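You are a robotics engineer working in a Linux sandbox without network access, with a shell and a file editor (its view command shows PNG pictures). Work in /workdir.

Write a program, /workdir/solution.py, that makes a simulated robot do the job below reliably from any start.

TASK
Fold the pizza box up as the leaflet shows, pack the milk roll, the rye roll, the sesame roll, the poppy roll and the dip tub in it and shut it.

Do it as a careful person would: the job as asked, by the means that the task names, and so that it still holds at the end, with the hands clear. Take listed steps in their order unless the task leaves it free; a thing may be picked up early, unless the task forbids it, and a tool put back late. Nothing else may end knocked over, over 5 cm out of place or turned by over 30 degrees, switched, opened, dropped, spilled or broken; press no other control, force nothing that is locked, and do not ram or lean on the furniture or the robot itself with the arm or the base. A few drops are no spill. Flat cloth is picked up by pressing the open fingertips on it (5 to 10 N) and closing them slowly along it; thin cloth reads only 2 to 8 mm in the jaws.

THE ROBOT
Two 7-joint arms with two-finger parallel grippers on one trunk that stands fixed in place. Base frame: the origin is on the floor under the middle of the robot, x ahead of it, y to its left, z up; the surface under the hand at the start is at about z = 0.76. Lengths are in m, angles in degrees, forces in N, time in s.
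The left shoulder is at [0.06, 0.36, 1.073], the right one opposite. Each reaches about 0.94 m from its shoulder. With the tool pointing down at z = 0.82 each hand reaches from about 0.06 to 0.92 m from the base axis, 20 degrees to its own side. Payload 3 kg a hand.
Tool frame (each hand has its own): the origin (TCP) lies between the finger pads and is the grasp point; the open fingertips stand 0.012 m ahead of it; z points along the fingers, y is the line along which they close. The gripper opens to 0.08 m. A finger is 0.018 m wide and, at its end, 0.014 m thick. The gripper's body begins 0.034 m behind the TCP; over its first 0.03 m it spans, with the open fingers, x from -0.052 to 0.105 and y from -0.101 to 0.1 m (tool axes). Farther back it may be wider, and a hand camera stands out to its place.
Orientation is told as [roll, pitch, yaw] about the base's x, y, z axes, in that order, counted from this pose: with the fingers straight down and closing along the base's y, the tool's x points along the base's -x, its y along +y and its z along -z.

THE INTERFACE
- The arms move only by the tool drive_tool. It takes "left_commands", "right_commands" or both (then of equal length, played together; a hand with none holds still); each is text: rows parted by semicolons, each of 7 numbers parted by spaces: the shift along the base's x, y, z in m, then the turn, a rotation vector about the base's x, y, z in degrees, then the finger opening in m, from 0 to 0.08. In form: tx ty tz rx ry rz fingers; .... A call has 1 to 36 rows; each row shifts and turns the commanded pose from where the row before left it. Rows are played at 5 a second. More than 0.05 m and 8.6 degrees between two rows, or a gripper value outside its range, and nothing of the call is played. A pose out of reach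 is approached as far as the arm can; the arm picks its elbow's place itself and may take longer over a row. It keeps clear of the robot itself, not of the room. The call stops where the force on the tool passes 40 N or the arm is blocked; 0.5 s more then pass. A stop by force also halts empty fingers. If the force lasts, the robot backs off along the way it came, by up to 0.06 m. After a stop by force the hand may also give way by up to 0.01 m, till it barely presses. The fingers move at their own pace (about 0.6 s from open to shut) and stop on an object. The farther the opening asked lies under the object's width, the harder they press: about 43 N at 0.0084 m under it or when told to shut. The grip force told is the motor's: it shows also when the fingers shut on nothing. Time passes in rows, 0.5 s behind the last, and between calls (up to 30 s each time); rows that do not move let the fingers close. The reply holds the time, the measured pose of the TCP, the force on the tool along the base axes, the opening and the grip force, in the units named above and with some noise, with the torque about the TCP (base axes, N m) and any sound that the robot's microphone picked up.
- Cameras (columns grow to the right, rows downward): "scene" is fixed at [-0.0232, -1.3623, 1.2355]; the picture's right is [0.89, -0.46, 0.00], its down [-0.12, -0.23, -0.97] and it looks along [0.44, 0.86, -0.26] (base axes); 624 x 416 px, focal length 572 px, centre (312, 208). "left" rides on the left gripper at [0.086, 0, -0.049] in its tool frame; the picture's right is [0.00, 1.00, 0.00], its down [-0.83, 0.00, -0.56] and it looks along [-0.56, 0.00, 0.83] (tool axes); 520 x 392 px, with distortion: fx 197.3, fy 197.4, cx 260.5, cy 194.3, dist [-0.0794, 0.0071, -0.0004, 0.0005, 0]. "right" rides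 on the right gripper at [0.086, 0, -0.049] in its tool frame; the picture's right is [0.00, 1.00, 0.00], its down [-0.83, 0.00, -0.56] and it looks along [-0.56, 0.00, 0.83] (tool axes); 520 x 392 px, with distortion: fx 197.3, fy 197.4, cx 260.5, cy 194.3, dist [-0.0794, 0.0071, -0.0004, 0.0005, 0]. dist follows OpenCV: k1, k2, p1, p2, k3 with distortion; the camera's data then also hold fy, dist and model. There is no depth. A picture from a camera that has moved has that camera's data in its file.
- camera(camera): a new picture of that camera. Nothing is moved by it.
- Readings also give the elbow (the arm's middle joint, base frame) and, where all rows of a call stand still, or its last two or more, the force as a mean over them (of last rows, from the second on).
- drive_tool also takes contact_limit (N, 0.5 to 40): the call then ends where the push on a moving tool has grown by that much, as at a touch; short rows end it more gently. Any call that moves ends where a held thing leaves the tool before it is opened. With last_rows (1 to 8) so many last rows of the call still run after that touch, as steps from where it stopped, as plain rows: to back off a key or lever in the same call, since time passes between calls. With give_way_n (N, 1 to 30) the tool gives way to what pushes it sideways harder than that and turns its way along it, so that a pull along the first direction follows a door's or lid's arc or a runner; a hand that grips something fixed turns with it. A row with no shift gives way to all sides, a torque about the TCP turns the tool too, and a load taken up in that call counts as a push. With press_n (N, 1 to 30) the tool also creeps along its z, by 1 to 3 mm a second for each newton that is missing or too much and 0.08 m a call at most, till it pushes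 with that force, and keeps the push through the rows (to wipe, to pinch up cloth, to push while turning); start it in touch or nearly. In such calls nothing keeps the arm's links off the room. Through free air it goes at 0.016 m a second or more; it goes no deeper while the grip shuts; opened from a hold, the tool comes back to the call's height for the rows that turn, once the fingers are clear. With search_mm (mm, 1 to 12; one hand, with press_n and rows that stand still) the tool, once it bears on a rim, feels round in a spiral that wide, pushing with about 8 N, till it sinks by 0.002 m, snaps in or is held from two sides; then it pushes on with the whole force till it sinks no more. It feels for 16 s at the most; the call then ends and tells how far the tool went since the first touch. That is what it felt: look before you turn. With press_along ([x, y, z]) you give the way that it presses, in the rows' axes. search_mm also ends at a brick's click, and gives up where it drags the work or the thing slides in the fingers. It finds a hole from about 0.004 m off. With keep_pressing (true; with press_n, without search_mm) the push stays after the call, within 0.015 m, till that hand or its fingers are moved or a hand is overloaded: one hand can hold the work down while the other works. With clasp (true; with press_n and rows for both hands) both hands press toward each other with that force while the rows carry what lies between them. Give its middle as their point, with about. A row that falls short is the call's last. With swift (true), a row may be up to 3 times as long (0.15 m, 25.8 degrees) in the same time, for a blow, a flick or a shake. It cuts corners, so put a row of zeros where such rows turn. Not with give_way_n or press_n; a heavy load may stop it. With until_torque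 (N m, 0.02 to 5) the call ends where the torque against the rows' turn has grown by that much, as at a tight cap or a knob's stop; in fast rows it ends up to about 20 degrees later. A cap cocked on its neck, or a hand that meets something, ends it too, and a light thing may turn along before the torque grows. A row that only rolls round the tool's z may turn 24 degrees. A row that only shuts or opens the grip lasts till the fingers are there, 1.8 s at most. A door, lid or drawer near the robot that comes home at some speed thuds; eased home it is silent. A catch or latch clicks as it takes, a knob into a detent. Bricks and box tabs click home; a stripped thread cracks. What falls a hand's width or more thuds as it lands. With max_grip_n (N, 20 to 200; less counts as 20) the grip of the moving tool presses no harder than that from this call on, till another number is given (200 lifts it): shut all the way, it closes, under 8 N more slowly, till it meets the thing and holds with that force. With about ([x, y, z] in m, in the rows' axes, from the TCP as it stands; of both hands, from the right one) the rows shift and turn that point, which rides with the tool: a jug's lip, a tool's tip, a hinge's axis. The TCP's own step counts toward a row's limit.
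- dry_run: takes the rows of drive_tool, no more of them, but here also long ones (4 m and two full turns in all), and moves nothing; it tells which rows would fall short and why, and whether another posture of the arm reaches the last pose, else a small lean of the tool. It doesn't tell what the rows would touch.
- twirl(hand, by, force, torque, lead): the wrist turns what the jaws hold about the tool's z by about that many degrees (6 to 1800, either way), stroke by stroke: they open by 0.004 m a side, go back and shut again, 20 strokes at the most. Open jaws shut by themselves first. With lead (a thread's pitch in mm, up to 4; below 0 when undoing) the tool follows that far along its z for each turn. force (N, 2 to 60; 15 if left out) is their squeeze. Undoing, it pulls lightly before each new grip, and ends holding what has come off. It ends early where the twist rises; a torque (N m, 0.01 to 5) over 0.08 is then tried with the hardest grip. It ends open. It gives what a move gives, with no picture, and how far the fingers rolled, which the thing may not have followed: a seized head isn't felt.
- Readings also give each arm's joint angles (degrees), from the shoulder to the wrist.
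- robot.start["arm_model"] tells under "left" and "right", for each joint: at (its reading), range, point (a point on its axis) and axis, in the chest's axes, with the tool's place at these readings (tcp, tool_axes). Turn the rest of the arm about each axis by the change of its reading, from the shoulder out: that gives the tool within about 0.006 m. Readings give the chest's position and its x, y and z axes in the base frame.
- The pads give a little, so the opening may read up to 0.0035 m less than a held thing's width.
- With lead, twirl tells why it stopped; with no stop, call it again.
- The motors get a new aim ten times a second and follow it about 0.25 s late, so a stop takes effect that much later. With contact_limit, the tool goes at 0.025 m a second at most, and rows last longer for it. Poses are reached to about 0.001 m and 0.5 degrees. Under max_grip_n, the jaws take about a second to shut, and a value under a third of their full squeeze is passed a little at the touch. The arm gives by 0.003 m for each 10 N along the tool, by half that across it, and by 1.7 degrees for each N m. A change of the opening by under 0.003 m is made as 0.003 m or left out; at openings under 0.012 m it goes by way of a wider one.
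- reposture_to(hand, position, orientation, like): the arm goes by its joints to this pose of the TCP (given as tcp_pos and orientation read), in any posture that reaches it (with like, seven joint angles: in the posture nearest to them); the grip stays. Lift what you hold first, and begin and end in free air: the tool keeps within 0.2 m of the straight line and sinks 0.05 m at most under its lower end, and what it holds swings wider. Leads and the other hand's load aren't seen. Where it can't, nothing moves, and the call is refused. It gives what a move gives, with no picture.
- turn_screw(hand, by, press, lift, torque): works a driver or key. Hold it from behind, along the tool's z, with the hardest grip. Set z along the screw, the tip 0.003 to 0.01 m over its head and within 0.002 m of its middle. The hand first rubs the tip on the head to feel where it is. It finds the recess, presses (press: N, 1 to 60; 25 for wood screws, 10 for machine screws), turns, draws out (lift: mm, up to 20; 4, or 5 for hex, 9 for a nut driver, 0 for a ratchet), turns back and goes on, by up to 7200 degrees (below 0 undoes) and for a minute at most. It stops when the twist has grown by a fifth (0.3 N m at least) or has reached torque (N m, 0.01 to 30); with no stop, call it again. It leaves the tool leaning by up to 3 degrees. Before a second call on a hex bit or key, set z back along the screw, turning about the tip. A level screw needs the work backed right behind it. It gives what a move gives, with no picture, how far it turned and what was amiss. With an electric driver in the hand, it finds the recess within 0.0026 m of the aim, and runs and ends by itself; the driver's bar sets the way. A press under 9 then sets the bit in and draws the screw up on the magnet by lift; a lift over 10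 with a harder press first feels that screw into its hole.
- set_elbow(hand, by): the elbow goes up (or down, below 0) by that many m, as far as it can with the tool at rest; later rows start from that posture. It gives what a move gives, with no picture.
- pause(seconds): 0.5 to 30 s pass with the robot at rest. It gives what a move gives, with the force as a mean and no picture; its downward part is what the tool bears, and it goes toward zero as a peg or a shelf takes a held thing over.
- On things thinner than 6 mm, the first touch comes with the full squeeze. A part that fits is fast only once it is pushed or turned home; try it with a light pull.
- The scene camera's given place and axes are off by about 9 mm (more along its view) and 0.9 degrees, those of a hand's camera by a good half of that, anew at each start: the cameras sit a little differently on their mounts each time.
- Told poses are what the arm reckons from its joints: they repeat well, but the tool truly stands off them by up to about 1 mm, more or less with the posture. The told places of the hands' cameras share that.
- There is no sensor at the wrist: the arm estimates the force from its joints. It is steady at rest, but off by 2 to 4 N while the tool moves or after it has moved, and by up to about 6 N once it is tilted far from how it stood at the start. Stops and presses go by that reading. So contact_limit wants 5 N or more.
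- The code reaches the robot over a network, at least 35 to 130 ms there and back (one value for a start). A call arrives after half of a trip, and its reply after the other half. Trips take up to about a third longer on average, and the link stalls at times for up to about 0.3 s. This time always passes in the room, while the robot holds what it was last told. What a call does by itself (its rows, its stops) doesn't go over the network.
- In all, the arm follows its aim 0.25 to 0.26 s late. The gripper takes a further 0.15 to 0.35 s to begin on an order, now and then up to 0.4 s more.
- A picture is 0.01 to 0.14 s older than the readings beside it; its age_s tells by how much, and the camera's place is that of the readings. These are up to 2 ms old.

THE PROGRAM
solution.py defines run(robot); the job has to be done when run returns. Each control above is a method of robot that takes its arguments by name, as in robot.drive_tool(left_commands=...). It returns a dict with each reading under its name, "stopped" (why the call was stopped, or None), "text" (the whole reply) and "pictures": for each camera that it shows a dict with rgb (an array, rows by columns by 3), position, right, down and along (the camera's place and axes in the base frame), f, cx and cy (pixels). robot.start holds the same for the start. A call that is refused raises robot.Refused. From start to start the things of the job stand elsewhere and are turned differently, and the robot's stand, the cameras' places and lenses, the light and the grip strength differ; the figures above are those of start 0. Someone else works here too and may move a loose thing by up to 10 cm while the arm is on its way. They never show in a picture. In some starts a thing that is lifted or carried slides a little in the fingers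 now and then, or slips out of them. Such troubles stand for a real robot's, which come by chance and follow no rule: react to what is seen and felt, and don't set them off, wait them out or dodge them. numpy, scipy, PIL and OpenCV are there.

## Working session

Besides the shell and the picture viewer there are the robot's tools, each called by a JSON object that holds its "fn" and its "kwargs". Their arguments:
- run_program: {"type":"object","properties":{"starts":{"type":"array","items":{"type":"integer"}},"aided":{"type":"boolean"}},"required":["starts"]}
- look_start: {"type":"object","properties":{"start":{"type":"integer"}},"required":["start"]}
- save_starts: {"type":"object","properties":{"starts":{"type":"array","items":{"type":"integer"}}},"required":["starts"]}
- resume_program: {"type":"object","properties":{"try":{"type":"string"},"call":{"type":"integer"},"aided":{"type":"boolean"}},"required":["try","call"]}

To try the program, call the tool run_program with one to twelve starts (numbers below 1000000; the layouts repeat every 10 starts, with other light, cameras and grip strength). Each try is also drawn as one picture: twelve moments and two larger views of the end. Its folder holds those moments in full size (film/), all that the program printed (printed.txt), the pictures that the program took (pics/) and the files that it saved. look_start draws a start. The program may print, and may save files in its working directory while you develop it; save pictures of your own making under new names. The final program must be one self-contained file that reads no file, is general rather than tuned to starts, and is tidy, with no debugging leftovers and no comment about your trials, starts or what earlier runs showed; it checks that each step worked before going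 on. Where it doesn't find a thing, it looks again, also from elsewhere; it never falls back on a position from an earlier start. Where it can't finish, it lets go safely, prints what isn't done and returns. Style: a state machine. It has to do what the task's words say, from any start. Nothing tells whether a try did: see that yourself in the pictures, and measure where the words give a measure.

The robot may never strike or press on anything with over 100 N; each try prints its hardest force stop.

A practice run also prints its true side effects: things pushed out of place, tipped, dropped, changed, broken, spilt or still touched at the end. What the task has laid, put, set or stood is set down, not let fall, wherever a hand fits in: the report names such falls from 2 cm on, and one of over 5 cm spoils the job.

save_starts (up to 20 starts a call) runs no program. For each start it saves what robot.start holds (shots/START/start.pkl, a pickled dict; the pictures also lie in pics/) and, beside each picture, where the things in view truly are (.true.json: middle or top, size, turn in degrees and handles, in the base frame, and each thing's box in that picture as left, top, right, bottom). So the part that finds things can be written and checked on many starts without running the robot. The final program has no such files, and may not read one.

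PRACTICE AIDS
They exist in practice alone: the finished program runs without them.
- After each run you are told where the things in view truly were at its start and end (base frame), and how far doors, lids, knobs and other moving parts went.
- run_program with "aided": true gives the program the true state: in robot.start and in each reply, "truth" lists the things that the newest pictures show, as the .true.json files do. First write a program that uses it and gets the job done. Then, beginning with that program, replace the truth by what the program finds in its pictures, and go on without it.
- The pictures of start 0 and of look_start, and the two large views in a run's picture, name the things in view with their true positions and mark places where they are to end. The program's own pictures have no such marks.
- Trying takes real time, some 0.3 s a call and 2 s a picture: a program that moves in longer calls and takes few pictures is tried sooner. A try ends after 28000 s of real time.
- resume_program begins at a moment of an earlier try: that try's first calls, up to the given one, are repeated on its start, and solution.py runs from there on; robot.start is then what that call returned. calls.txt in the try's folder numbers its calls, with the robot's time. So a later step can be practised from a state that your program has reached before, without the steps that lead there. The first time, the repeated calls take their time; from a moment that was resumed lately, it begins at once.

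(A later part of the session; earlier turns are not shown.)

```bash
cd /workdir; ls; ls runs | tail -5; wc -l dev/*.py
```

```text
dev
pics
runs
shots
solution.py
start0
tmp
022_start7
023_start7
024_start7
025_start7
026_start7
   22 dev/e1.py
   13 dev/e2.py
   32 dev/e3.py
   24 dev/e4.py
   27 dev/e5.py
   29 dev/e6.py
   33 dev/e7.py
   31 dev/e8.py
   78 dev/kin.py
   84 dev/lib0.py
  110 dev/lib1.py
   47 dev/model.py
    8 dev/r1.py
   18 dev/r2.py
   62 dev/steps1.py
   30 dev/steps2.py
   14 dev/tl.py
  662 total
```

```bash
cd /workdir; cat dev/lib1.py dev/model.py
```

```text
import pickle
import numpy as np, cv2
from scipy.spatial.transform import Rotation as Rot

L, R_ = 'left', 'right'
R0 = np.diag([-1.0, 1.0, -1.0])
V = lambda *a: np.array(a, float)
sin = lambda a: np.sin(np.radians(a))
cos = lambda a: np.cos(np.radians(a))
def rpy(r, p, y): return Rot.from_euler('xyz', [r, p, y], degrees=True).as_matrix() @ R0
def rot(axis, deg):
    a = np.array(axis, float); return Rot.from_rotvec(a / np.linalg.norm(a) * np.radians(deg)).as_matrix()

class Frame:
    def __init__(s, x, y, th, z=0.76): s.o = V(x, y, z); s.th = th; s.M = rot((0, 0, 1), th)
    def p(s, v): return s.o + s.M @ np.array(v, float)
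    def inv(s, p): return s.M.T @ (np.array(p) - s.o)
    def __repr__(s): return '(%.4f, %.4f, %.1f)' % (s.o[0], s.o[1], s.th)
    def pose(s, at, yaw, lx=0, ly=0, w=None, on=(0, 0, 0)):
        """the point `on` (tool axes, from the middle of the fingertips) lies at `at`; the hand's top leans lx toward +x, ly toward +y"""
        yaw_ = s.th + yaw
        lean = s.M @ rot((1, 0, 0), -ly) @ rot((0, 1, 0), lx) @ s.M.T
        R = lean @ rpy(0, 0, yaw_)
        return Pose(s.p(at) - R @ (V(*on) + V(0, 0, 0.012)), lean, yaw_, w)

class Pose:
    def __init__(s, p, lean, yaw, w): s.p, s.lean, s.yaw, s.w = np.array(p, float), lean, yaw, w
    @property
    def R(s): return s.lean @ rpy(0, 0, s.yaw)
    def moved(s, d, w=None): return Pose(s.p + np.array(d), s.lean, s.yaw, s.w if w is None else w)
    def toward(s, o, t):
        rv = Rot.from_matrix(o.lean @ s.lean.T).as_rotvec()
        return Pose(s.p + (o.p - s.p) * t, Rot.from_rotvec(rv * t).as_matrix() @ s.lean, s.yaw + (o.yaw - s.yaw) * t, o.w)

class Bot:
    def __init__(s, robot):
        s.r = robot; s.last = robot.start if 'left_tcp_pos' in robot.start else robot.pause(seconds=0.5)
        s.cmd = {}
        for h in (L, R_):
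            w = min(0.08, s.last[h + '_gripper_width'])
            s.cmd[h] = s.measured(h, 0.0 if w < 0.002 else w)
    def measured(s, h, w=None):
        R = rpy(*s.last[h + '_orientation']); z = -R[:, 2]; ax = np.cross((0, 0, 1), z); n = np.linalg.norm(ax)
        lean = rot(ax, np.degrees(np.arctan2(n, z[2]))) if n > 1e-9 else np.eye(3)
        Q = lean.T @ R @ R0; yaw = np.degrees(np.arctan2(Q[1, 0], Q[0, 0]))
        mid = -90 if h == L else 80
        return Pose(s.last[h + '_tcp_pos'], lean, (yaw - mid + 180) % 360 - 180 + mid, s.cmd[h].w if w is None else w)
    def sync(s, h): s.cmd[h] = s.measured(h)
    def force(s, h): return np.array(s.last[h + '_contact_force'])
    def move(s, ways, step=0.04, turn=8, quiet=False, **kw):
        """ways: list of {hand: Pose}"""
        hands = sorted({h for way in ways for h in way}); rows = {h: [] for h in hands}
        for way in ways:
            a = {h: s.cmd[h] for h in hands}; b = {h: way.get(h, a[h]) for h in hands}; n = 1
            for h in hands:
                if b[h].w is None: b[h] = b[h].moved(0, a[h].w)
                ang = abs(b[h].yaw - a[h].yaw) + np.degrees(Rot.from_matrix(b[h].lean @ a[h].lean.T).magnitude())
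                n = max(n, int(np.ceil(max(np.linalg.norm(b[h].p - a[h].p) / step, ang / turn) - 1e-6)))
            for h in hands:
                for i in range(1, n + 1):
                    q = a[h].toward(b[h], i / n); c = s.cmd[h]
                    rows[h].append([*(q.p - c.p), *Rot.from_matrix(q.R @ c.R.T).as_rotvec(degrees=True), q.w]); s.cmd[h] = q
        for i in range(0, len(rows[hands[0]]), 36):
            s.last = s.r.drive_tool(**{h + '_commands': '; '.join(' '.join('%.5f' % x for x in r) for r in v[i:i + 36]) for h, v in rows.items()}, **kw)
            if s.last['stopped']:
                if 'contact_limit' not in kw: print('STOPPED', s.last['stopped'][:130])
                for h in hands: s.sync(h)
                return False
        for h in hands:
            e = np.linalg.norm(s.measured(h).p - s.cmd[h].p)
            if e > 0.008 and not quiet and 'press_n' not in kw: print('OFF', h, round(e * 1000), s.last[h + '_joint angles'], s.force(h), [l[:200] for l in s.last['text'].split('\n') if 'short' in l or 'clear' in l or 'reach' in l])
        for l in s.last['text'].split('\n'):
            if 'ound' in l or 'hear' in l: print('SOUND', l[:150])
        return True
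    def go(s, h, *poses, **kw): return s.move([{h: q} for q in poses], **kw)
    def up(s, h, z, w=None):
        c = s.cmd[h]; return c.moved((0, 0, max(0, z - c.p[2])), w)
    def over(s, h, pose, z=0.88, **kw):
        """travel at height z to above the pose, and come down to it"""
        top = pose.moved((0, 0, max(0, z - pose.p[2])))
        return s.go(h, s.up(h, z), top, pose, **kw)
    def press(s, h, n, way=(0, 0, -1), k=3500.0, limit=0.03):
        """push on along `way` till the force is about n; the push stays"""
        way = np.array(way, float); gone = 0.0
        for _ in range(8):
            f = -s.force(h) @ way
            if f > n - 2 or gone >= limit: break
            d = min((n - f) / k, 0.005); gone += d
            if not s.go(h, s.cmd[h].moved(way * d), step=0.003, quiet=True): break
        return -s.force(h) @ way
    def hold(s, h, pose, n=24):
        s.over(h, pose.moved((0, 0, 0.012))); s.go(h, pose.moved((0, 0, -0.003)), step=0.004, quiet=True); s.press(h, n, limit=0.012)
    def release(s, h, dz=0.02):
        s.go(h, s.cmd[h].moved((0, 0, dz + 0.008)), step=0.01, quiet=True); s.sync(h)

def truth(r): return {t['name'].replace('pizza box ', ''): t for t in r.get('truth', [])}
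PIV = {'right side': (-.0915, 0), 'left side': (.0915, 0), 'front wall': (0, .0965), 'back wall': (0, -.0965)}
def look(b, tag='', cams=('scene',)):
    T = {}
    for c in cams: T.update(truth(b.r.camera(camera=c)))
    t = T['pizza box']; th = (t['yaw'] % 360) - 180
    A = [(0, 0)] + [PIV[k] for k in PIV if k in T]; B = [t['centre'][:2]] + [T[k]['pivot'][:2] for k in PIV if k in T]
    A, B = np.array(A, float), np.array(B); a, c = A - A.mean(0), B - B.mean(0)
    if len(A) > 2: th = 0.4 * th + 0.6 * np.degrees(np.arctan2((a[:, 0] * c[:, 1] - a[:, 1] * c[:, 0]).sum(), (a * c).sum()))
    o = B.mean(0) - rot((0, 0, 1), th)[:2, :2] @ A.mean(0); F = Frame(o[0], o[1], th)
    b.ang = {**getattr(b, 'ang', {}), **{k: t['now'] for k, t in T.items() if 'now' in t}}
    short = lambda k: ''.join(x[0] for x in k.split()) if ' ' in k else k
    print(tag, 't%.0f' % b.last['time_s'], F, 'tilt', t['tilt'], ' '.join('%s=%.0f' % (short(k), t['now']) for k, t in T.items() if 'now' in t and abs(t['now']) > 1.5), 'FL', np.round(b.force(L)).astype(int), 'FR', np.round(b.force(R_)).astype(int))
    return F
def joints(b): print('  J', b.last['left_joint angles'], b.last['right_joint angles'])

# panel: parent, hinge point (along, across the parent), direction away from the hinge, outline (away from, along the hinge)
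def _sym(*pts): return list(pts) + [(u, -v) for u, v in pts[::-1]]
CARD = 0.003
PANELS = {}
for s, side in ((-1, 'right'), (1, 'left')):
    PANELS[side + ' side'] = ('base', (0, s * 0.0915), (0, s), _sym((0, 0.093), (0.053, 0.093)))
    for e, end in ((1, 'front'), (-1, 'back')):
        g = -s * e
        PANELS[f'{side} {end} ear'] = (side + ' side', (0, g * 0.093), (0, g), [(u, -g * v) for u, v in ((0, 0.002), (0.058, 0.002), (0.058, 0.040), (0.046, 0.0515), (0, 0.0515))])
PANELS['front wall'] = ('base', (0.0965, 0), (1, 0), _sym((0, 0.089), (0.054, 0.089)))
PANELS['wall top'] = ('front wall', (0.054, 0), (1, 0), _sym((0, 0.089), (0.007, 0.089)))
PANELS['inner wall'] = ('wall top', (0.007, 0), (1, 0), _sym((0, 0.089), (0.0525, 0.089)))
PANELS['back wall'] = ('base', (-0.0965, 0), (-1, 0), _sym((0, 0.089), (0.053, 0.089)))
PANELS['lid'] = ('back wall', (0.053, 0), (1, 0), _sym((0, 0.088), (0.1835, 0.088)))
PANELS['lid flap'] = ('lid', (0.1835, 0), (1, 0), _sym((0, 0.086), (0.046, 0.072)))
for s, side in ((-1, 'right'), (1, 'left')):
    PANELS[side + ' lid wing'] = ('lid', (0, -s * 0.088), (0, -s), [(u, s * v) for u, v in ((0, 0.004), (0.02, 0.013), (0.036, 0.034), (0.045, 0.065), (0.045, 0.165), (0, 0.18))])

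class Panel:
    """o: hinge point; u: away from the hinge; v: along the hinge; n: normal of the inner face"""
    def __init__(s, o, u, v, n, outline): s.o, s.u, s.v, s.n, s.outline = o, u, v, n, np.array(outline, float)
    def at(s, u, v=0, n=0): return s.o + u * s.u + v * s.v + n * s.n
    def covers(s, X):
        q = np.stack([(X - s.o) @ s.u, (X - s.o) @ s.v], -1); a = s.outline; d = np.roll(a, -1, 0) - a
        c = d[:, 0] * (q[:, None, 1] - a[:, 1]) - d[:, 1] * (q[:, None, 0] - a[:, 0])
        return (c >= 0).all(1) | (c <= 0).all(1)
def panels(ang):
    P = {'base': Panel(V(0, 0, CARD / 2), V(0, 1, 0), V(1, 0, 0), V(0, 0, 1), _sym((-0.0965, 0.0915), (0.0965, 0.0915)))}
    for k, (parent, (a, c), (du, dv), outline) in PANELS.items():
        q = P[parent]; t = ang.get(k, 0.0); u = du * q.u + dv * q.v; v = du * q.v - dv * q.u
        P[k] = Panel(q.at(a, c), cos(t) * u + sin(t) * q.n, v, cos(t) * q.n - sin(t) * u, outline)
    return P
def finger_points(w=0.0, sides=(-1, 1)):
    """points on the fingers' surface, in tool axes from the middle of the fingertips"""
    out = []
    for d in np.linspace(0, 0.046, 47):
        x = np.interp(d, (0, 0.046), (0.009, 0.0105)); y = np.interp(d, (0, 0.036), (0.014, 0.0264))
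        for g in sides:
            out += [(a * x, g * (w / 2 + c * y), -d) for a, c in ((-1, 0), (0, 0), (1, 0), (-1, .5), (1, .5), (-1, 1), (-.5, 1), (0, 1), (.5, 1), (1, 1))]
    return np.array(out)
SHUT = finger_points()
def against(F, panel, at, yaw, lx=0, ly=0, gap=0.0, w=0.0, pts=SHUT):
    """fingertips at `at`, moved along the panel's normal till the fingers touch its outer face"""
    R = Frame(0, 0, 0).pose((0, 0, 0), yaw, lx, ly).R; X = at + pts @ R.T; inside = panel.covers(X)
    depth = ((X[inside] if inside.any() else X) - panel.o) @ panel.n
    return F.pose(at - (depth.max() + CARD / 2 + gap) * panel.n, yaw, lx, ly, w)
```

```bash
cd /workdir; cat dev/steps1.py dev/steps2.py dev/r1.py; echo ------; cat dev/r2.py
```

```text
HX, WALL = 0.0915, 0.053
ALL = ('scene', L, R_)
def under(F, y, hinge_x, length, a, lean=45, up=0.014):
    """left finger, leaning toward the robot, under a panel that rises from hinge_x toward -x"""
    d = V(-cos(a), 0, sin(a)); n = V(-sin(a), 0, -cos(a))
    edge = V(hinge_x, y, 0.0015) + length * d + 0.0015 * n
    at = edge - up * (V(-sin(lean), 0, cos(lean)) if a < 90 - lean else d)
    return F.pose(at, -180, lx=-lean, w=0.0, on=(0.009, 0, 0))
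def place(b, F, edge):
    W = Frame(edge + 0.052, F.o[1], 0)
    b.move([{L: Frame(0.42, 0.12, 0).pose((0, 0, 0.25), -180, w=0.0), R_: F.pose((0.165, -0.075, 0.2), 180, w=0.08)}])
    b.go(R_, F.pose((0.165, -0.075, 0.01), 180)); b.go(R_, F.pose((0.165, -0.075, 0.001), 180), step=0.003)
    b.go(R_, F.pose((0.1535, -0.075, 0.001), 180), W.pose((0.1535, -0.075, 0.001), 180), step=0.006)
    b.go(R_, W.pose((0.16, -0.075, 0.002), 180), W.pose((0.16, -0.075, 0.03), 180), step=0.01)
    return look(b, 'placed')
def tilt(b, F):
    b.hold(R_, F.pose((HX + 0.028, -0.035, 0.003), 180, lx=8, w=0.08))
    u = lambda a: under(F, 0.06, HX, 2 * HX + WALL, a)
    b.over(L, u(0).moved(F.M @ V(-0.025, 0, 0))); b.go(L, u(0).moved(F.M @ V(-0.004, 0, 0)), step=0.01)
    b.go(L, *[u(a) for a in np.linspace(0, 62, 16)]); look(b, 'tilted')
    b.go(L, *[u(a) for a in np.linspace(62, 30, 6)])
    b.release(R_); b.go(R_, b.cmd[R_].moved(F.M @ V(0.02, 0, 0.05)))
    b.go(L, *[u(a) for a in np.linspace(30, 0, 12)], u(0).moved(F.M @ V(-0.005, 0, 0)))
    return look(b, 'down')
def side(b, F, h, name, a0, n=29):
    s = -1 if h == L else 1
    def at(a, gap=0.0):
        p = panels({name: a})[name]
        lean = np.interp(a, (90, 140), (45, 25)) if h == L else 20
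        return against(F, p, p.at(np.interp(a, (90, 140), (0.04, 0.047)), 0.06), s * 180, lx=s * lean, gap=gap)
    b.go(h, at(a0, 0.003).moved(F.M @ V(s * 0.015, 0, 0)), at(a0, 0.003), step=0.02)
    b.go(h, *[at(a) for a in np.linspace(a0, 146, 26)])
    b.press(h, n, F.M @ V(-s * sin(20), 0, -cos(20))); look(b, name + ' pressed'); joints(b)
    b.go(h, *[at(a) for a in np.linspace(146, 68, 10)], quiet=True); b.go(h, b.up(h, 0.88))
def sides(b, F):
    b.hold(R_, F.pose((0.005, -0.1, 0.003), 180, w=0.08))
    side(b, F, L, 'right side', 0)
    b.go(L, F.pose((-0.1, 0.17, 0.14), -180, w=0.08))
    b.release(R_); b.go(R_, b.up(R_, 0.88), F.pose((0.175, -0.06, 0.11), 180, lx=20, w=0.0))
    F = look(b, 'near done')
    b.hold(L, F.pose((-0.005, 0.1, 0.003), 0, w=0.08))
    side(b, F, R_, 'left side', b.ang['left side'])
    return look(b, 'far done')
def ear(b, F, h, s, e, yaw1, top=160):
    """yaw1: the hand's yaw when the ear lies flat on the side"""
    name = ('right' if s < 0 else 'left') + ' side'; a = b.ang[name]
    C = V(s * (HX + 0.035 * cos(a)), e * 0.093, 0.022); xi, eta = V(-s, 0, 0), V(0, e, 0)
    def at(c, gap=0.0, open_=0.0):
        r = np.interp(c, (0, 120), (0.038, 0.045)); k = -cos(c / 2) * xi + sin(c / 2) * eta
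        w = 2 * (r * cos(c / 2) + 0.0015 * sin(c / 2)); t = r * sin(c / 2) - 0.0015 * cos(c / 2)
        return F.pose(C - k * (t - 0.009 - gap), yaw1 - s * e * (90 - c / 2), w=min(0.08, w + open_))
    b.over(h, at(-30, 0.012))
    b.go(h, *[at(c) for c in np.linspace(-30, top, 26)], at(top), at(top)); look(b, 'ear over', ('scene', h))
    b.go(h, *[at(c, 0, 0.008) for c in np.linspace(top, 80, 8)], at(75, 0.005, 0.02), at(75, 0.005, 0.02)); b.go(h, b.up(h, 0.88)); look(b, 'ear rel', ('scene', h))
def ears(b, F):
    ear(b, F, R_, 1, -1, 90); ear(b, F, R_, -1, -1, 90)
    b.release(L); b.go(L, b.up(L, 0.88), F.pose((-0.05, 0.17, 0.12), -90, w=0.0))
    F = look(b, 'back ears')
    b.hold(R_, F.pose((0, -0.112, 0.003), 180, w=0.08))
    ear(b, F, L, 1, 1, -90); ear(b, F, L, -1, 1, -90)
    return look(b, 'front ears', ALL)

def front_up(b, F, top=95):
    def at(a, gap=0.0):
        p = panels({'front wall': a, 'wall top': 0.1 * a, 'inner wall': 0.1 * a})['inner wall']
        return against(F, p, p.at(0.02, -0.075), -180, lx=-45, gap=gap)
    b.over(L, at(0, 0.005).moved(F.M @ V(-0.035, 0, 0))); b.go(L, at(0, 0.003), step=0.01); joints(b)
    for a0, a1 in ((0, 30), (30, 60), (60, 80), (80, top)):
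        b.go(L, *[at(a) for a in np.linspace(a0, a1, 6)]); look(b, 'front %d' % a1, ('scene', L))
    b.go(L, *[at(a) for a in np.linspace(top, 35, 6)]); b.go(L, b.cmd[L].moved(F.M @ V(-0.04, 0, 0.02)), b.up(L, 0.95))
    return look(b, 'front rel', ('scene', L))
def roll(b, F, X=-0.02):
    def at(a, f, w, gap=0.0):
        p = panels({'front wall': a, 'wall top': f, 'inner wall': f})['inner wall']
        q = against(F, p, p.at(0.038, X) + V(0, w / 2 + 0.007, 0), -180, gap=gap, w=w, pts=finger_points(w, (1,)))
        return q
    def jaws(f, slack):
        p = panels({'front wall': 91, 'wall top': f, 'inner wall': f})['inner wall']; c = p.at(0.04, X, -CARD / 2)
        w = min(0.08, 0.098 + slack - c[1])
        return F.pose(c + V(0, w / 2, 0), -180, w=w)
    b.over(L, at(b.ang['front wall'], 1, 0.065, 0.008), z=0.92)
    b.go(L, *[at(a, 4, 0.065) for a in np.linspace(45, 93, 8)]); look(b, 'up', ALL)
    for f0, f1 in ((4, 15), (15, 30), (30, 45)):
        b.go(L, *[at(93, f, 0.065) for f in np.linspace(f0, f1, 5)]); look(b, 'f%d' % f1, ALL)
    b.go(L, *[jaws(f, 0.016) for f in (48, 52, 56, 60)]); look(b, 'f60', ALL)
    b.go(L, *[jaws(60, s) for s in (0.012, 0.008, 0.004, 0, 0)]); look(b, 'f60 tight', ALL)
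    for f0, f1 in ((60, 70), (70, 80), (80, 86), (86, 90)):
        b.go(L, *[jaws(f, 0) for f in np.linspace(f0, f1, 5)]); look(b, 'f%d w%.4f' % (f1, b.last['left_gripper_width']), ALL)
    b.go(L, *[b.cmd[L].moved(0, 0.0)] * 4); look(b, 'shut w%.4f' % b.last['left_gripper_width'], ALL)
    b.go(L, *[b.cmd[L].moved(0, 0.04)] * 4); look(b, 'open', ALL)
    b.go(L, b.up(L, 0.92)); return look(b, 'away', ALL)

def run(robot):
    b = Bot(robot)
    F = look(b, 'start')
    F = place(b, F, 0.40)
    F = tilt(b, F)
    F = sides(b, F)
    F = ears(b, F)
------

def run(robot):
    b = Bot(robot)
    F = look(b, 'start')
    b.ang['left side'] = 69
    def at(a):
        p = panels({'left side': a})['left side']
        return against(F, p, p.at(0.04, 0.05), 180, lx=np.interp(a, (135, 170), (15, 0)))
    b.release(L); b.go(L, b.up(L, 0.87)); b.hold(L, F.pose((-0.02, 0.125, 0.003), 0, w=0.08))
    F = look(b, 'held')
    b.go(R_, at(55).moved((0, 0, 0.05)), at(55))
    for a, wait in ((110, 0), (110, 10), (110, 30), (110, 60), (145, 0), (160, 0), (175, 0), (175, 10)):
        ok = b.go(R_, *[at(c) for c in np.linspace(55, a, 16)]); look(b, 'at %d' % a)
        if not ok: break
        for k in range(0, wait, 30): b.last = robot.pause(seconds=min(30, wait))
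        if wait: look(b, 'waited %d' % wait)
        b.go(R_, *[at(c) for c in np.linspace(a, 55, 12)]); look(b, 'rel')
    b.last = robot.pause(seconds=30); look(b, 'rel')
```

```bash
cd /workdir; ls runs/026_start7 runs/026_start7/film start0 start0/pics; cat runs/026_start7/printed.txt | cut -c1-220; cat runs/026_start7/calls.txt | cut -c1-100 | head -70
```

```text
runs/026_start7:
calls.txt
film
film.png
pics
printed.txt
solution.py

runs/026_start7/film:
00_0s.png
01_14s.png
02_30s.png
03_43s.png
04_56s.png
05_77s.png
06_85s.png
07_103s.png
08_114s.png
09_137s.png
10_152s.png
11_158s.png

start0:
pics

start0/pics:
000_left.json
000_left.png
000_right.json
000_right.png
000_scene.json
000_scene.png
start t0 (0.5860, -0.1512, 9.3) tilt 0  FL [0 0 0] FR [0 0 0]
placed t16 (0.4511, -0.1559, 1.1) tilt 0  FL [0 1 0] FR [-1  0 -2]
tilted t30 (0.4988, -0.1542, 1.1) tilt 59 ls=51 rs=6 bw=23 FL [-6  0 -1] FR [-6 -3 26]
down t38 (0.4612, -0.1550, 0.8) tilt 0 ls=24 bw=4 FL [ 1 -2  1] FR [-1  1 -2]
right side pressed t56 (0.4656, -0.1543, -0.2) tilt 0 rfe=-53 rs=155 rbe=-59 FL [-6  4 27] FR [-1  1 20]
  J [30.0, 33.6, 23.6, 121.8, -76.5, 32.8, -62.2] [1.5, 19.9, 9.4, 149.4, -16.8, 11.2, -153.1]
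near done t65 (0.4644, -0.1548, -0.1) tilt 0 rfe=-26 ls=24 rs=88 FL [-2 -2  1] FR [-3 -1 -1]
STOPPED stopped in row 8 (right hand): the force on the tool passed its limit at 40 N (the readings are from after the stop); the commande
STOPPED stopped in row 4 (right hand): the force on the tool passed its limit at 40 N (the readings are from after the stop); the commande
left side pressed t83 (0.4646, -0.1554, -0.2) tilt 0 ls=24 rfe=-26 rs=88 FL [ 0 -1  2] FR [-2 -2 30]
  J [39.8, 34.0, 5.7, 119.7, -7.1, 26.5, 50.6] [-0.9, 40.6, 15.5, 105.6, -7.4, 53.0, -162.0]
STOPPED stopped in row 2 (right hand): the force on the tool passed its limit at 40 N (the readings are from after the stop); the commande
far done t85 (0.4592, -0.1542, -1.9) tilt 0 rfe=-26 ls=24 rs=88 bw=2 FL [ 0 -1  0] FR [-2  0 -2]
ear over t93 (0.4554, -0.1542, -2.8) tilt 0 ls=21 rfe=-26 rs=88 bw=3 FL [-1  0  1] FR [-2 -1  0]
ear rel t98 (0.4554, -0.1542, -2.8) tilt 0 rfe=-26 rs=88 ls=21 bw=3 FL [-1  0  0] FR [-2  0 -1]
ear over t110 (0.5116, -0.1366, 6.8) tilt 0 rfe=-26 rbe=-22 rs=88 bw=3 ls=21 FL [-1 -1  1] FR [ 1 -1 -1]
ear rel t114 (0.5152, -0.1396, 8.2) tilt 0 rfe=-26 rs=88 rbe=-22 ls=21 bw=3 FL [0 0 0] FR [ 0  0 -2]
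back ears t119 (0.5151, -0.1397, 8.2) tilt 0 rbe=-22 rfe=-26 rs=88 bw=3 FL [-1  0 -1] FR [-1  0  0]
ear over t137 (0.5162, -0.1394, 8.2) tilt 0 ls=20 rbe=-22 rs=88 FL [-2 -1  1] FR [-7 -2 24]
ear rel t142 (0.5162, -0.1394, 8.2) tilt 0 rbe=-22 ls=20 rs=88 FL [0 1 0] FR [-5 -1 22]
OFF left 101 [46.2, 19.3, 2.6, 123.9, -1.6, 36.7, 38.2] [0.2 0.2 0.4] ['left hand out of reach, approached as far as the arm can: row 17 (row 17: the arm would meet the other arm; short by 0.005 m and 3.0 degrees)']
OFF left 101 [31.9, 26.1, 16.0, 113.8, -10.8, 41.6, -52.0] [0.7 2.  1.6] []
ear over t152 (0.5166, -0.1394, 8.2) tilt 0 rbe=-22 rs=88 rfe=-26 ls=20 FL [1 2 2] FR [-5 -1 23]
OFF left 101 [36.4, 22.3, 9.2, 119.2, -5.5, 38.8, -14.9] [ 1.2 -0.6  1.1] []
OFF left 101 [35.2, 13.9, 10.6, 117.1, -3.3, 49.3, -16.5] [-0.7 -0.7 -0.2] []
ear rel t157 (0.5168, -0.1394, 8.2) tilt 0 rbe=-22 rs=88 ls=20 rfe=-26 FL [-1 -1  0] FR [-5 -1 23]
front ears t157 (0.5168, -0.1394, 8.2) tilt 0 rbe=-22 rs=88 ls=20 rfe=-26 FL [-1 -1  0] FR [-5 -1 23]
1 0.1 s camera
2 5.5 s drive_tool
3 7.2 s drive_tool
4 8.4 s drive_tool
5 14.4 s drive_tool
6 15.8 s drive_tool
7 15.9 s camera
8 17.9 s drive_tool
9 19.3 s drive_tool
10 20.3 s drive_tool
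11 21.1 s drive_tool
12 25.0 s drive_tool
13 26.2 s drive_tool
14 30.0 s drive_tool
15 30.1 s camera
16 31.9 s drive_tool
17 33.0 s drive_tool
18 34.0 s drive_tool
19 38.0 s drive_tool
20 38.1 s camera
21 40.3 s drive_tool
22 41.6 s drive_tool
23 42.6 s drive_tool
24 43.4 s drive_tool
25 44.4 s drive_tool
26 50.2 s drive_tool
27 51.2 s drive_tool
28 52.2 s drive_tool
29 53.2 s drive_tool
30 54.2 s drive_tool
31 55.2 s drive_tool
32 55.9 s drive_tool
33 56.0 s camera
34 58.6 s drive_tool
35 59.8 s drive_tool
36 61.8 s drive_tool
37 63.0 s drive_tool
38 65.1 s drive_tool
39 65.2 s camera
40 71.2 s drive_tool
41 72.6 s drive_tool
42 73.6 s drive_tool
43 74.4 s drive_tool
44 76.8 s drive_tool
45 78.1 s drive_tool
46 79.1 s drive_tool
47 80.1 s drive_tool
48 81.0 s drive_tool
49 81.8 s drive_tool
50 82.6 s drive_tool
51 82.7 s camera
52 83.7 s drive_tool
53 84.8 s drive_tool
54 84.9 s camera
55 87.1 s drive_tool
56 93.3 s drive_tool
57 93.4 s camera
58 93.5 s camera
59 96.5 s drive_tool
60 97.7 s drive_tool
61 97.8 s camera
62 97.9 s camera
63 103.3 s drive_tool
64 109.5 s drive_tool
65 109.5 s camera
66 109.6 s camera
67 112.7 s drive_tool
68 113.9 s drive_tool
69 114.0 s camera
70 114.1 s camera
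```

View /workdir/start0/pics/000_scene.png

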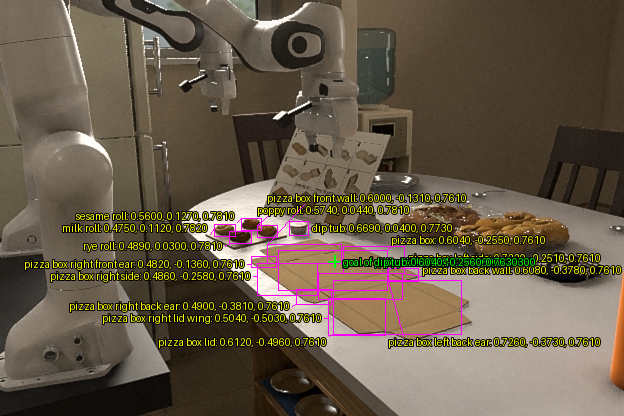

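View /workdir/runs/026_start7/film.png

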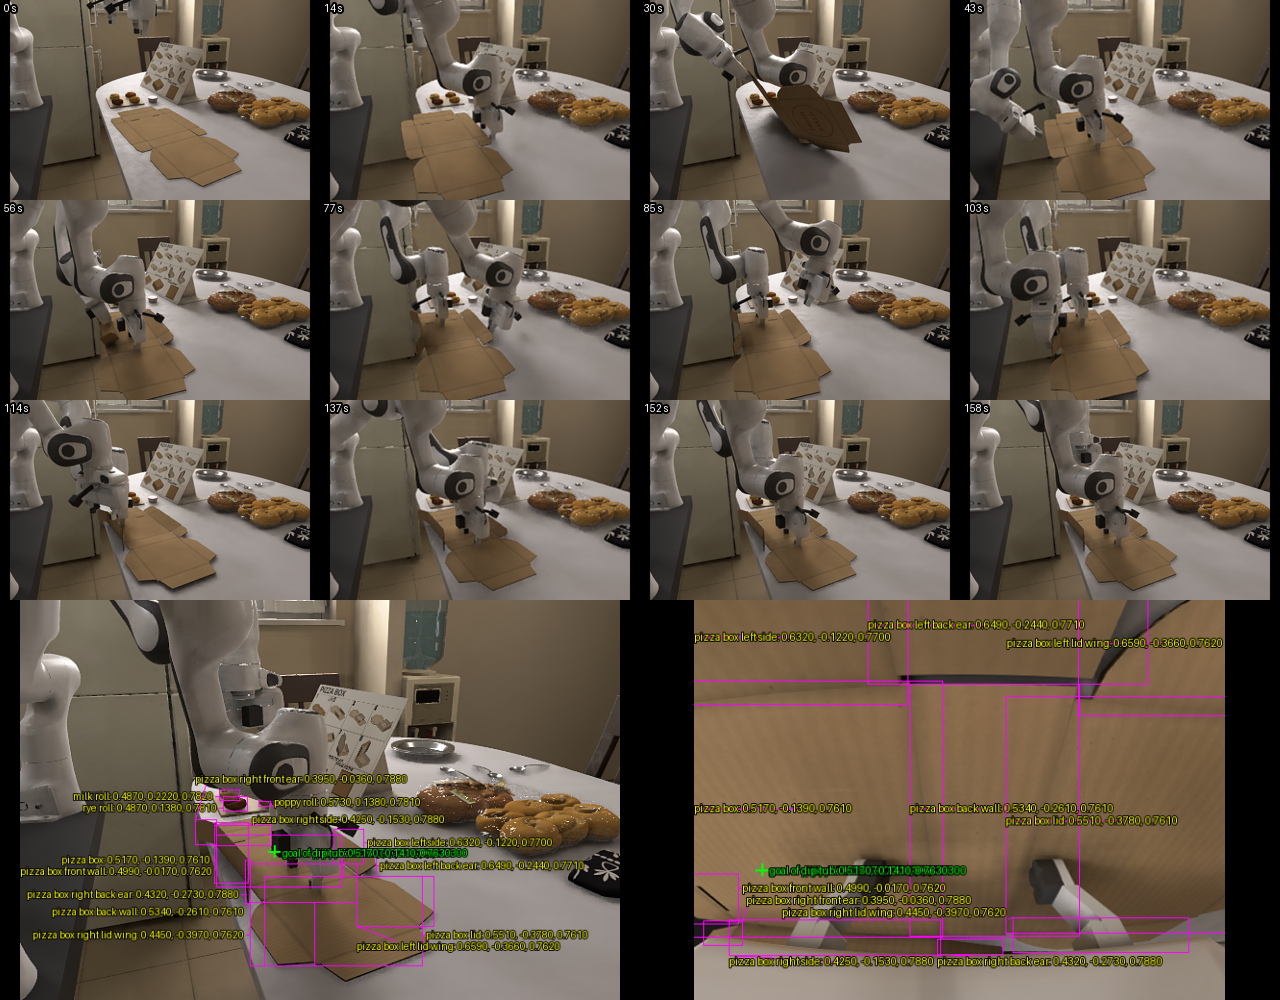

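```bash
cd /workdir; ls runs runs/003*/ runs/003*/pics | head -80; ls tmp; cat dev/tl.py; cat runs/022_start7/solution.py | sed -n '/^HX/,$p'
```

```text
runs:
002_start6
003_start6
004_start6
005_start0
006_start7
007_start7
008_start7
009_start7
010_start7
011_start7
012_start7
013_start7
014_start7
015_start7
016_start7
017_start7
018_start7
019_start6
020_start6
021_start7
022_start7
023_start7
024_start7
025_start7
026_start7

runs/003_start6/:
blank0.pkl
blank1.pkl
blank2.pkl
calls.txt
film
film.png
leaf0.pkl
leaf1.pkl
leaf2.pkl
leaf3.pkl
leaf4.pkl
leaf5.pkl
pics
printed.txt
solution.py

runs/003_start6/pics:
000_left.json
000_left.png
000_right.json
000_right.png
000_scene.json
000_scene.png
002_left.json
002_left.png
004_left.json
004_left.png
006_left.json
006_left.png
009_left.json
009_left.png
011_left.json
011_left.png
013_left.json
013_left.png
017_right.json
017_right.png
019_right.json
019_right.png
022_right.json
022_right.png
023_right.json
023_right.png
024_scene.json
024_scene.png
a.png
b.png
c.png
k0.py
k1.py
import pickle, numpy as np, cv2
def load(f): return pickle.load(open(f,'rb'))
def project(P, X):
    X = np.asarray(X, float); d = X - np.asarray(P['position'])
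    z = d @ np.asarray(P['along']); x = d @ np.asarray(P['right']) / z; y = d @ np.asarray(P['down']) / z
    if 'dist' in P and P['dist'] is not None:
        k1, k2, p1, p2, k3 = P['dist']; r2 = x*x + y*y
        g = 1 + r2*(k1 + r2*(k2 + r2*k3))
        x, y = x*g + 2*p1*x*y + p2*(r2 + 2*x*x), y*g + p1*(r2 + 2*y*y) + 2*p2*x*y
    return np.stack([P['f']*x + P['cx'], P.get('fy', P['f'])*y + P['cy']], -1)
def rect(P, o, ex, ey, nx, ny):
    i, j = np.meshgrid(np.arange(nx), np.arange(ny))
    uv = project(P, o + i[..., None]*ex + j[..., None]*ey).astype(np.float32)
    return cv2.remap(P['rgb'][..., ::-1].copy(), uv[..., 0], uv[..., 1], cv2.INTER_CUBIC)
HX, WALL = 0.0915, 0.053
def under(F, y, hinge_x, length, a, lean=45, up=0.014):
    """left finger, leaning toward the robot, under a panel that rises from hinge_x toward -x"""
    d = V(-cos(a), 0, sin(a)); n = V(-sin(a), 0, -cos(a))
    edge = V(hinge_x, y, 0.0015) + length * d + 0.0015 * n
    at = edge - up * (V(-sin(lean), 0, cos(lean)) if a < 90 - lean else d)
    return F.pose(at, -180, lx=-lean, w=0.0, on=(0.009, 0, 0))
def place(b, F, edge):
    W = Frame(edge + 0.052, F.o[1], 0)
    b.move([{L: Frame(0.42, 0.12, 0).pose((0, 0, 0.25), -180, w=0.0), R_: F.pose((0.165, -0.075, 0.2), 180, w=0.08)}])
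    b.go(R_, F.pose((0.165, -0.075, 0.01), 180)); b.go(R_, F.pose((0.165, -0.075, 0.001), 180), step=0.003)
    b.go(R_, F.pose((0.1535, -0.075, 0.001), 180), W.pose((0.1535, -0.075, 0.001), 180), step=0.006)
    b.go(R_, W.pose((0.16, -0.075, 0.002), 180), W.pose((0.16, -0.075, 0.03), 180), step=0.01)
    return look(b, 'placed')
def sides(b, F):
    b.hold(R_, F.pose((HX + 0.028, -0.035, 0.003), 180, lx=8, w=0.08))
    Y = 0.065
    u = lambda a: under(F, Y, HX, 2 * HX + WALL, a)
    b.over(L, u(0).moved(F.M @ V(-0.025, 0, 0))); b.go(L, u(0).moved(F.M @ V(-0.004, 0, 0)), step=0.01); joints(b)
    b.go(L, *[u(a) for a in np.linspace(0, 62, 16)]); look(b, 'tilted'); joints(b)
    b.go(L, *[u(a) for a in np.linspace(62, 30, 6)])
    b.release(R_); b.go(R_, b.cmd[R_].moved(F.M @ V(0.02, 0, 0.05)))
    b.go(L, *[u(a) for a in np.linspace(30, 0, 12)], u(0).moved(F.M @ V(-0.005, 0, 0)))
    F = look(b, 'down')
    b.hold(R_, F.pose((0.035, -0.04, 0.003), 180, w=0.08))
    u = lambda a: under(F, Y, -HX, WALL, a, up=0.014 - 0.006 * min(1, a / 90))
    b.go(L, *[u(a) for a in np.linspace(0, 143, 24)]); look(b, 'near over'); joints(b)
    b.go(L, *[u(a) for a in np.linspace(143, 55, 8)])
    b.go(L, b.up(L, 0.9), F.pose((-0.15, 0.15, 0.14), -180, w=0.08))
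    b.release(R_); b.go(R_, b.up(R_, 0.88), F.pose((0.165, -0.06, 0.11), 180, lx=15, w=0.0))
    F = look(b, 'near done')
    b.hold(L, F.pose((-0.035, 0.04, 0.003), 0, w=0.08))
    def far(a, lean=15):
        d = V(cos(a), 0, sin(a)); n = V(sin(a), 0, -cos(a)); edge = V(HX, -0.06, 0.0015) + WALL * d + 0.0015 * n
        at = edge - 0.012 * (V(sin(lean), 0, cos(lean)) if a < 90 - lean else d)
        return F.pose(at, 180, lx=lean, w=0.0, on=(-0.009, 0, 0))
    a0 = b.ang['left side']
    b.go(R_, far(a0).moved(F.M @ V(0.012, 0, 0)))
    b.go(R_, *[far(a) for a in np.linspace(a0, 141, 20)]); look(b, 'far over'); joints(b)
    b.go(R_, *[far(a) for a in np.linspace(141, 55, 8)]); b.go(R_, b.up(R_, 0.88))
    return look(b, 'far done')
def ears(b, F):
    b.release(L); b.hold(L, F.pose((0, 0.112, 0.003), 0, w=0.08))
    ear(b, F, R_, 'left back ear', 90); ear(b, F, R_, 'right back ear', 90)
    b.release(L); b.go(L, b.up(L, 0.88), F.pose((-0.05, 0.17, 0.12), -90, w=0.0))
    F = look(b, 'back ears')
    b.hold(R_, F.pose((0, -0.1, 0.003), 180, w=0.08))
    ear(b, F, L, 'left front ear', -90); ear(b, F, L, 'right front ear', -90)
    return look(b, 'front ears', ('scene', L))

def ear(b, F, h, name, yaw, top=137):
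    def at(c, gap=0.0):
        p = panels({**b.ang, name: c})[name]
        return against(F, p, p.at(0.038, 0.032 * np.sign(p.outline[:, 1].sum())), yaw, gap=gap)
    b.over(h, at(0, 0.008))
    b.go(h, *[at(c) for c in np.linspace(0, top, 22)]); look(b, 'ear over', ('scene', h))
    b.go(h, *[at(c) for c in np.linspace(top, 60, 8)]); b.go(h, b.up(h, 0.88))
def front_up(b, F, top=95):
    def at(a, gap=0.0):
        p = panels({'front wall': a, 'wall top': 0.1 * a, 'inner wall': 0.1 * a})['inner wall']
        return against(F, p, p.at(0.02, -0.075), -180, lx=-45, gap=gap)
    b.over(L, at(0, 0.005).moved(F.M @ V(-0.035, 0, 0))); b.go(L, at(0, 0.003), step=0.01); joints(b)
    for a0, a1 in ((0, 30), (30, 60), (60, 80), (80, top)):
        b.go(L, *[at(a) for a in np.linspace(a0, a1, 6)]); look(b, 'front %d' % a1, ('scene', L))
    b.go(L, *[at(a) for a in np.linspace(top, 35, 6)]); b.go(L, b.cmd[L].moved(F.M @ V(-0.04, 0, 0.02)), b.up(L, 0.95))
    return look(b, 'front rel', ('scene', L))

def run(robot):
    b = Bot(robot)
    F = look(b, 'start')
    F = place(b, F, 0.40)
    F = sides(b, F)
    F = ears(b, F)
    b.go(L, b.up(L, 0.92))
    F = front_up(b, F)
```

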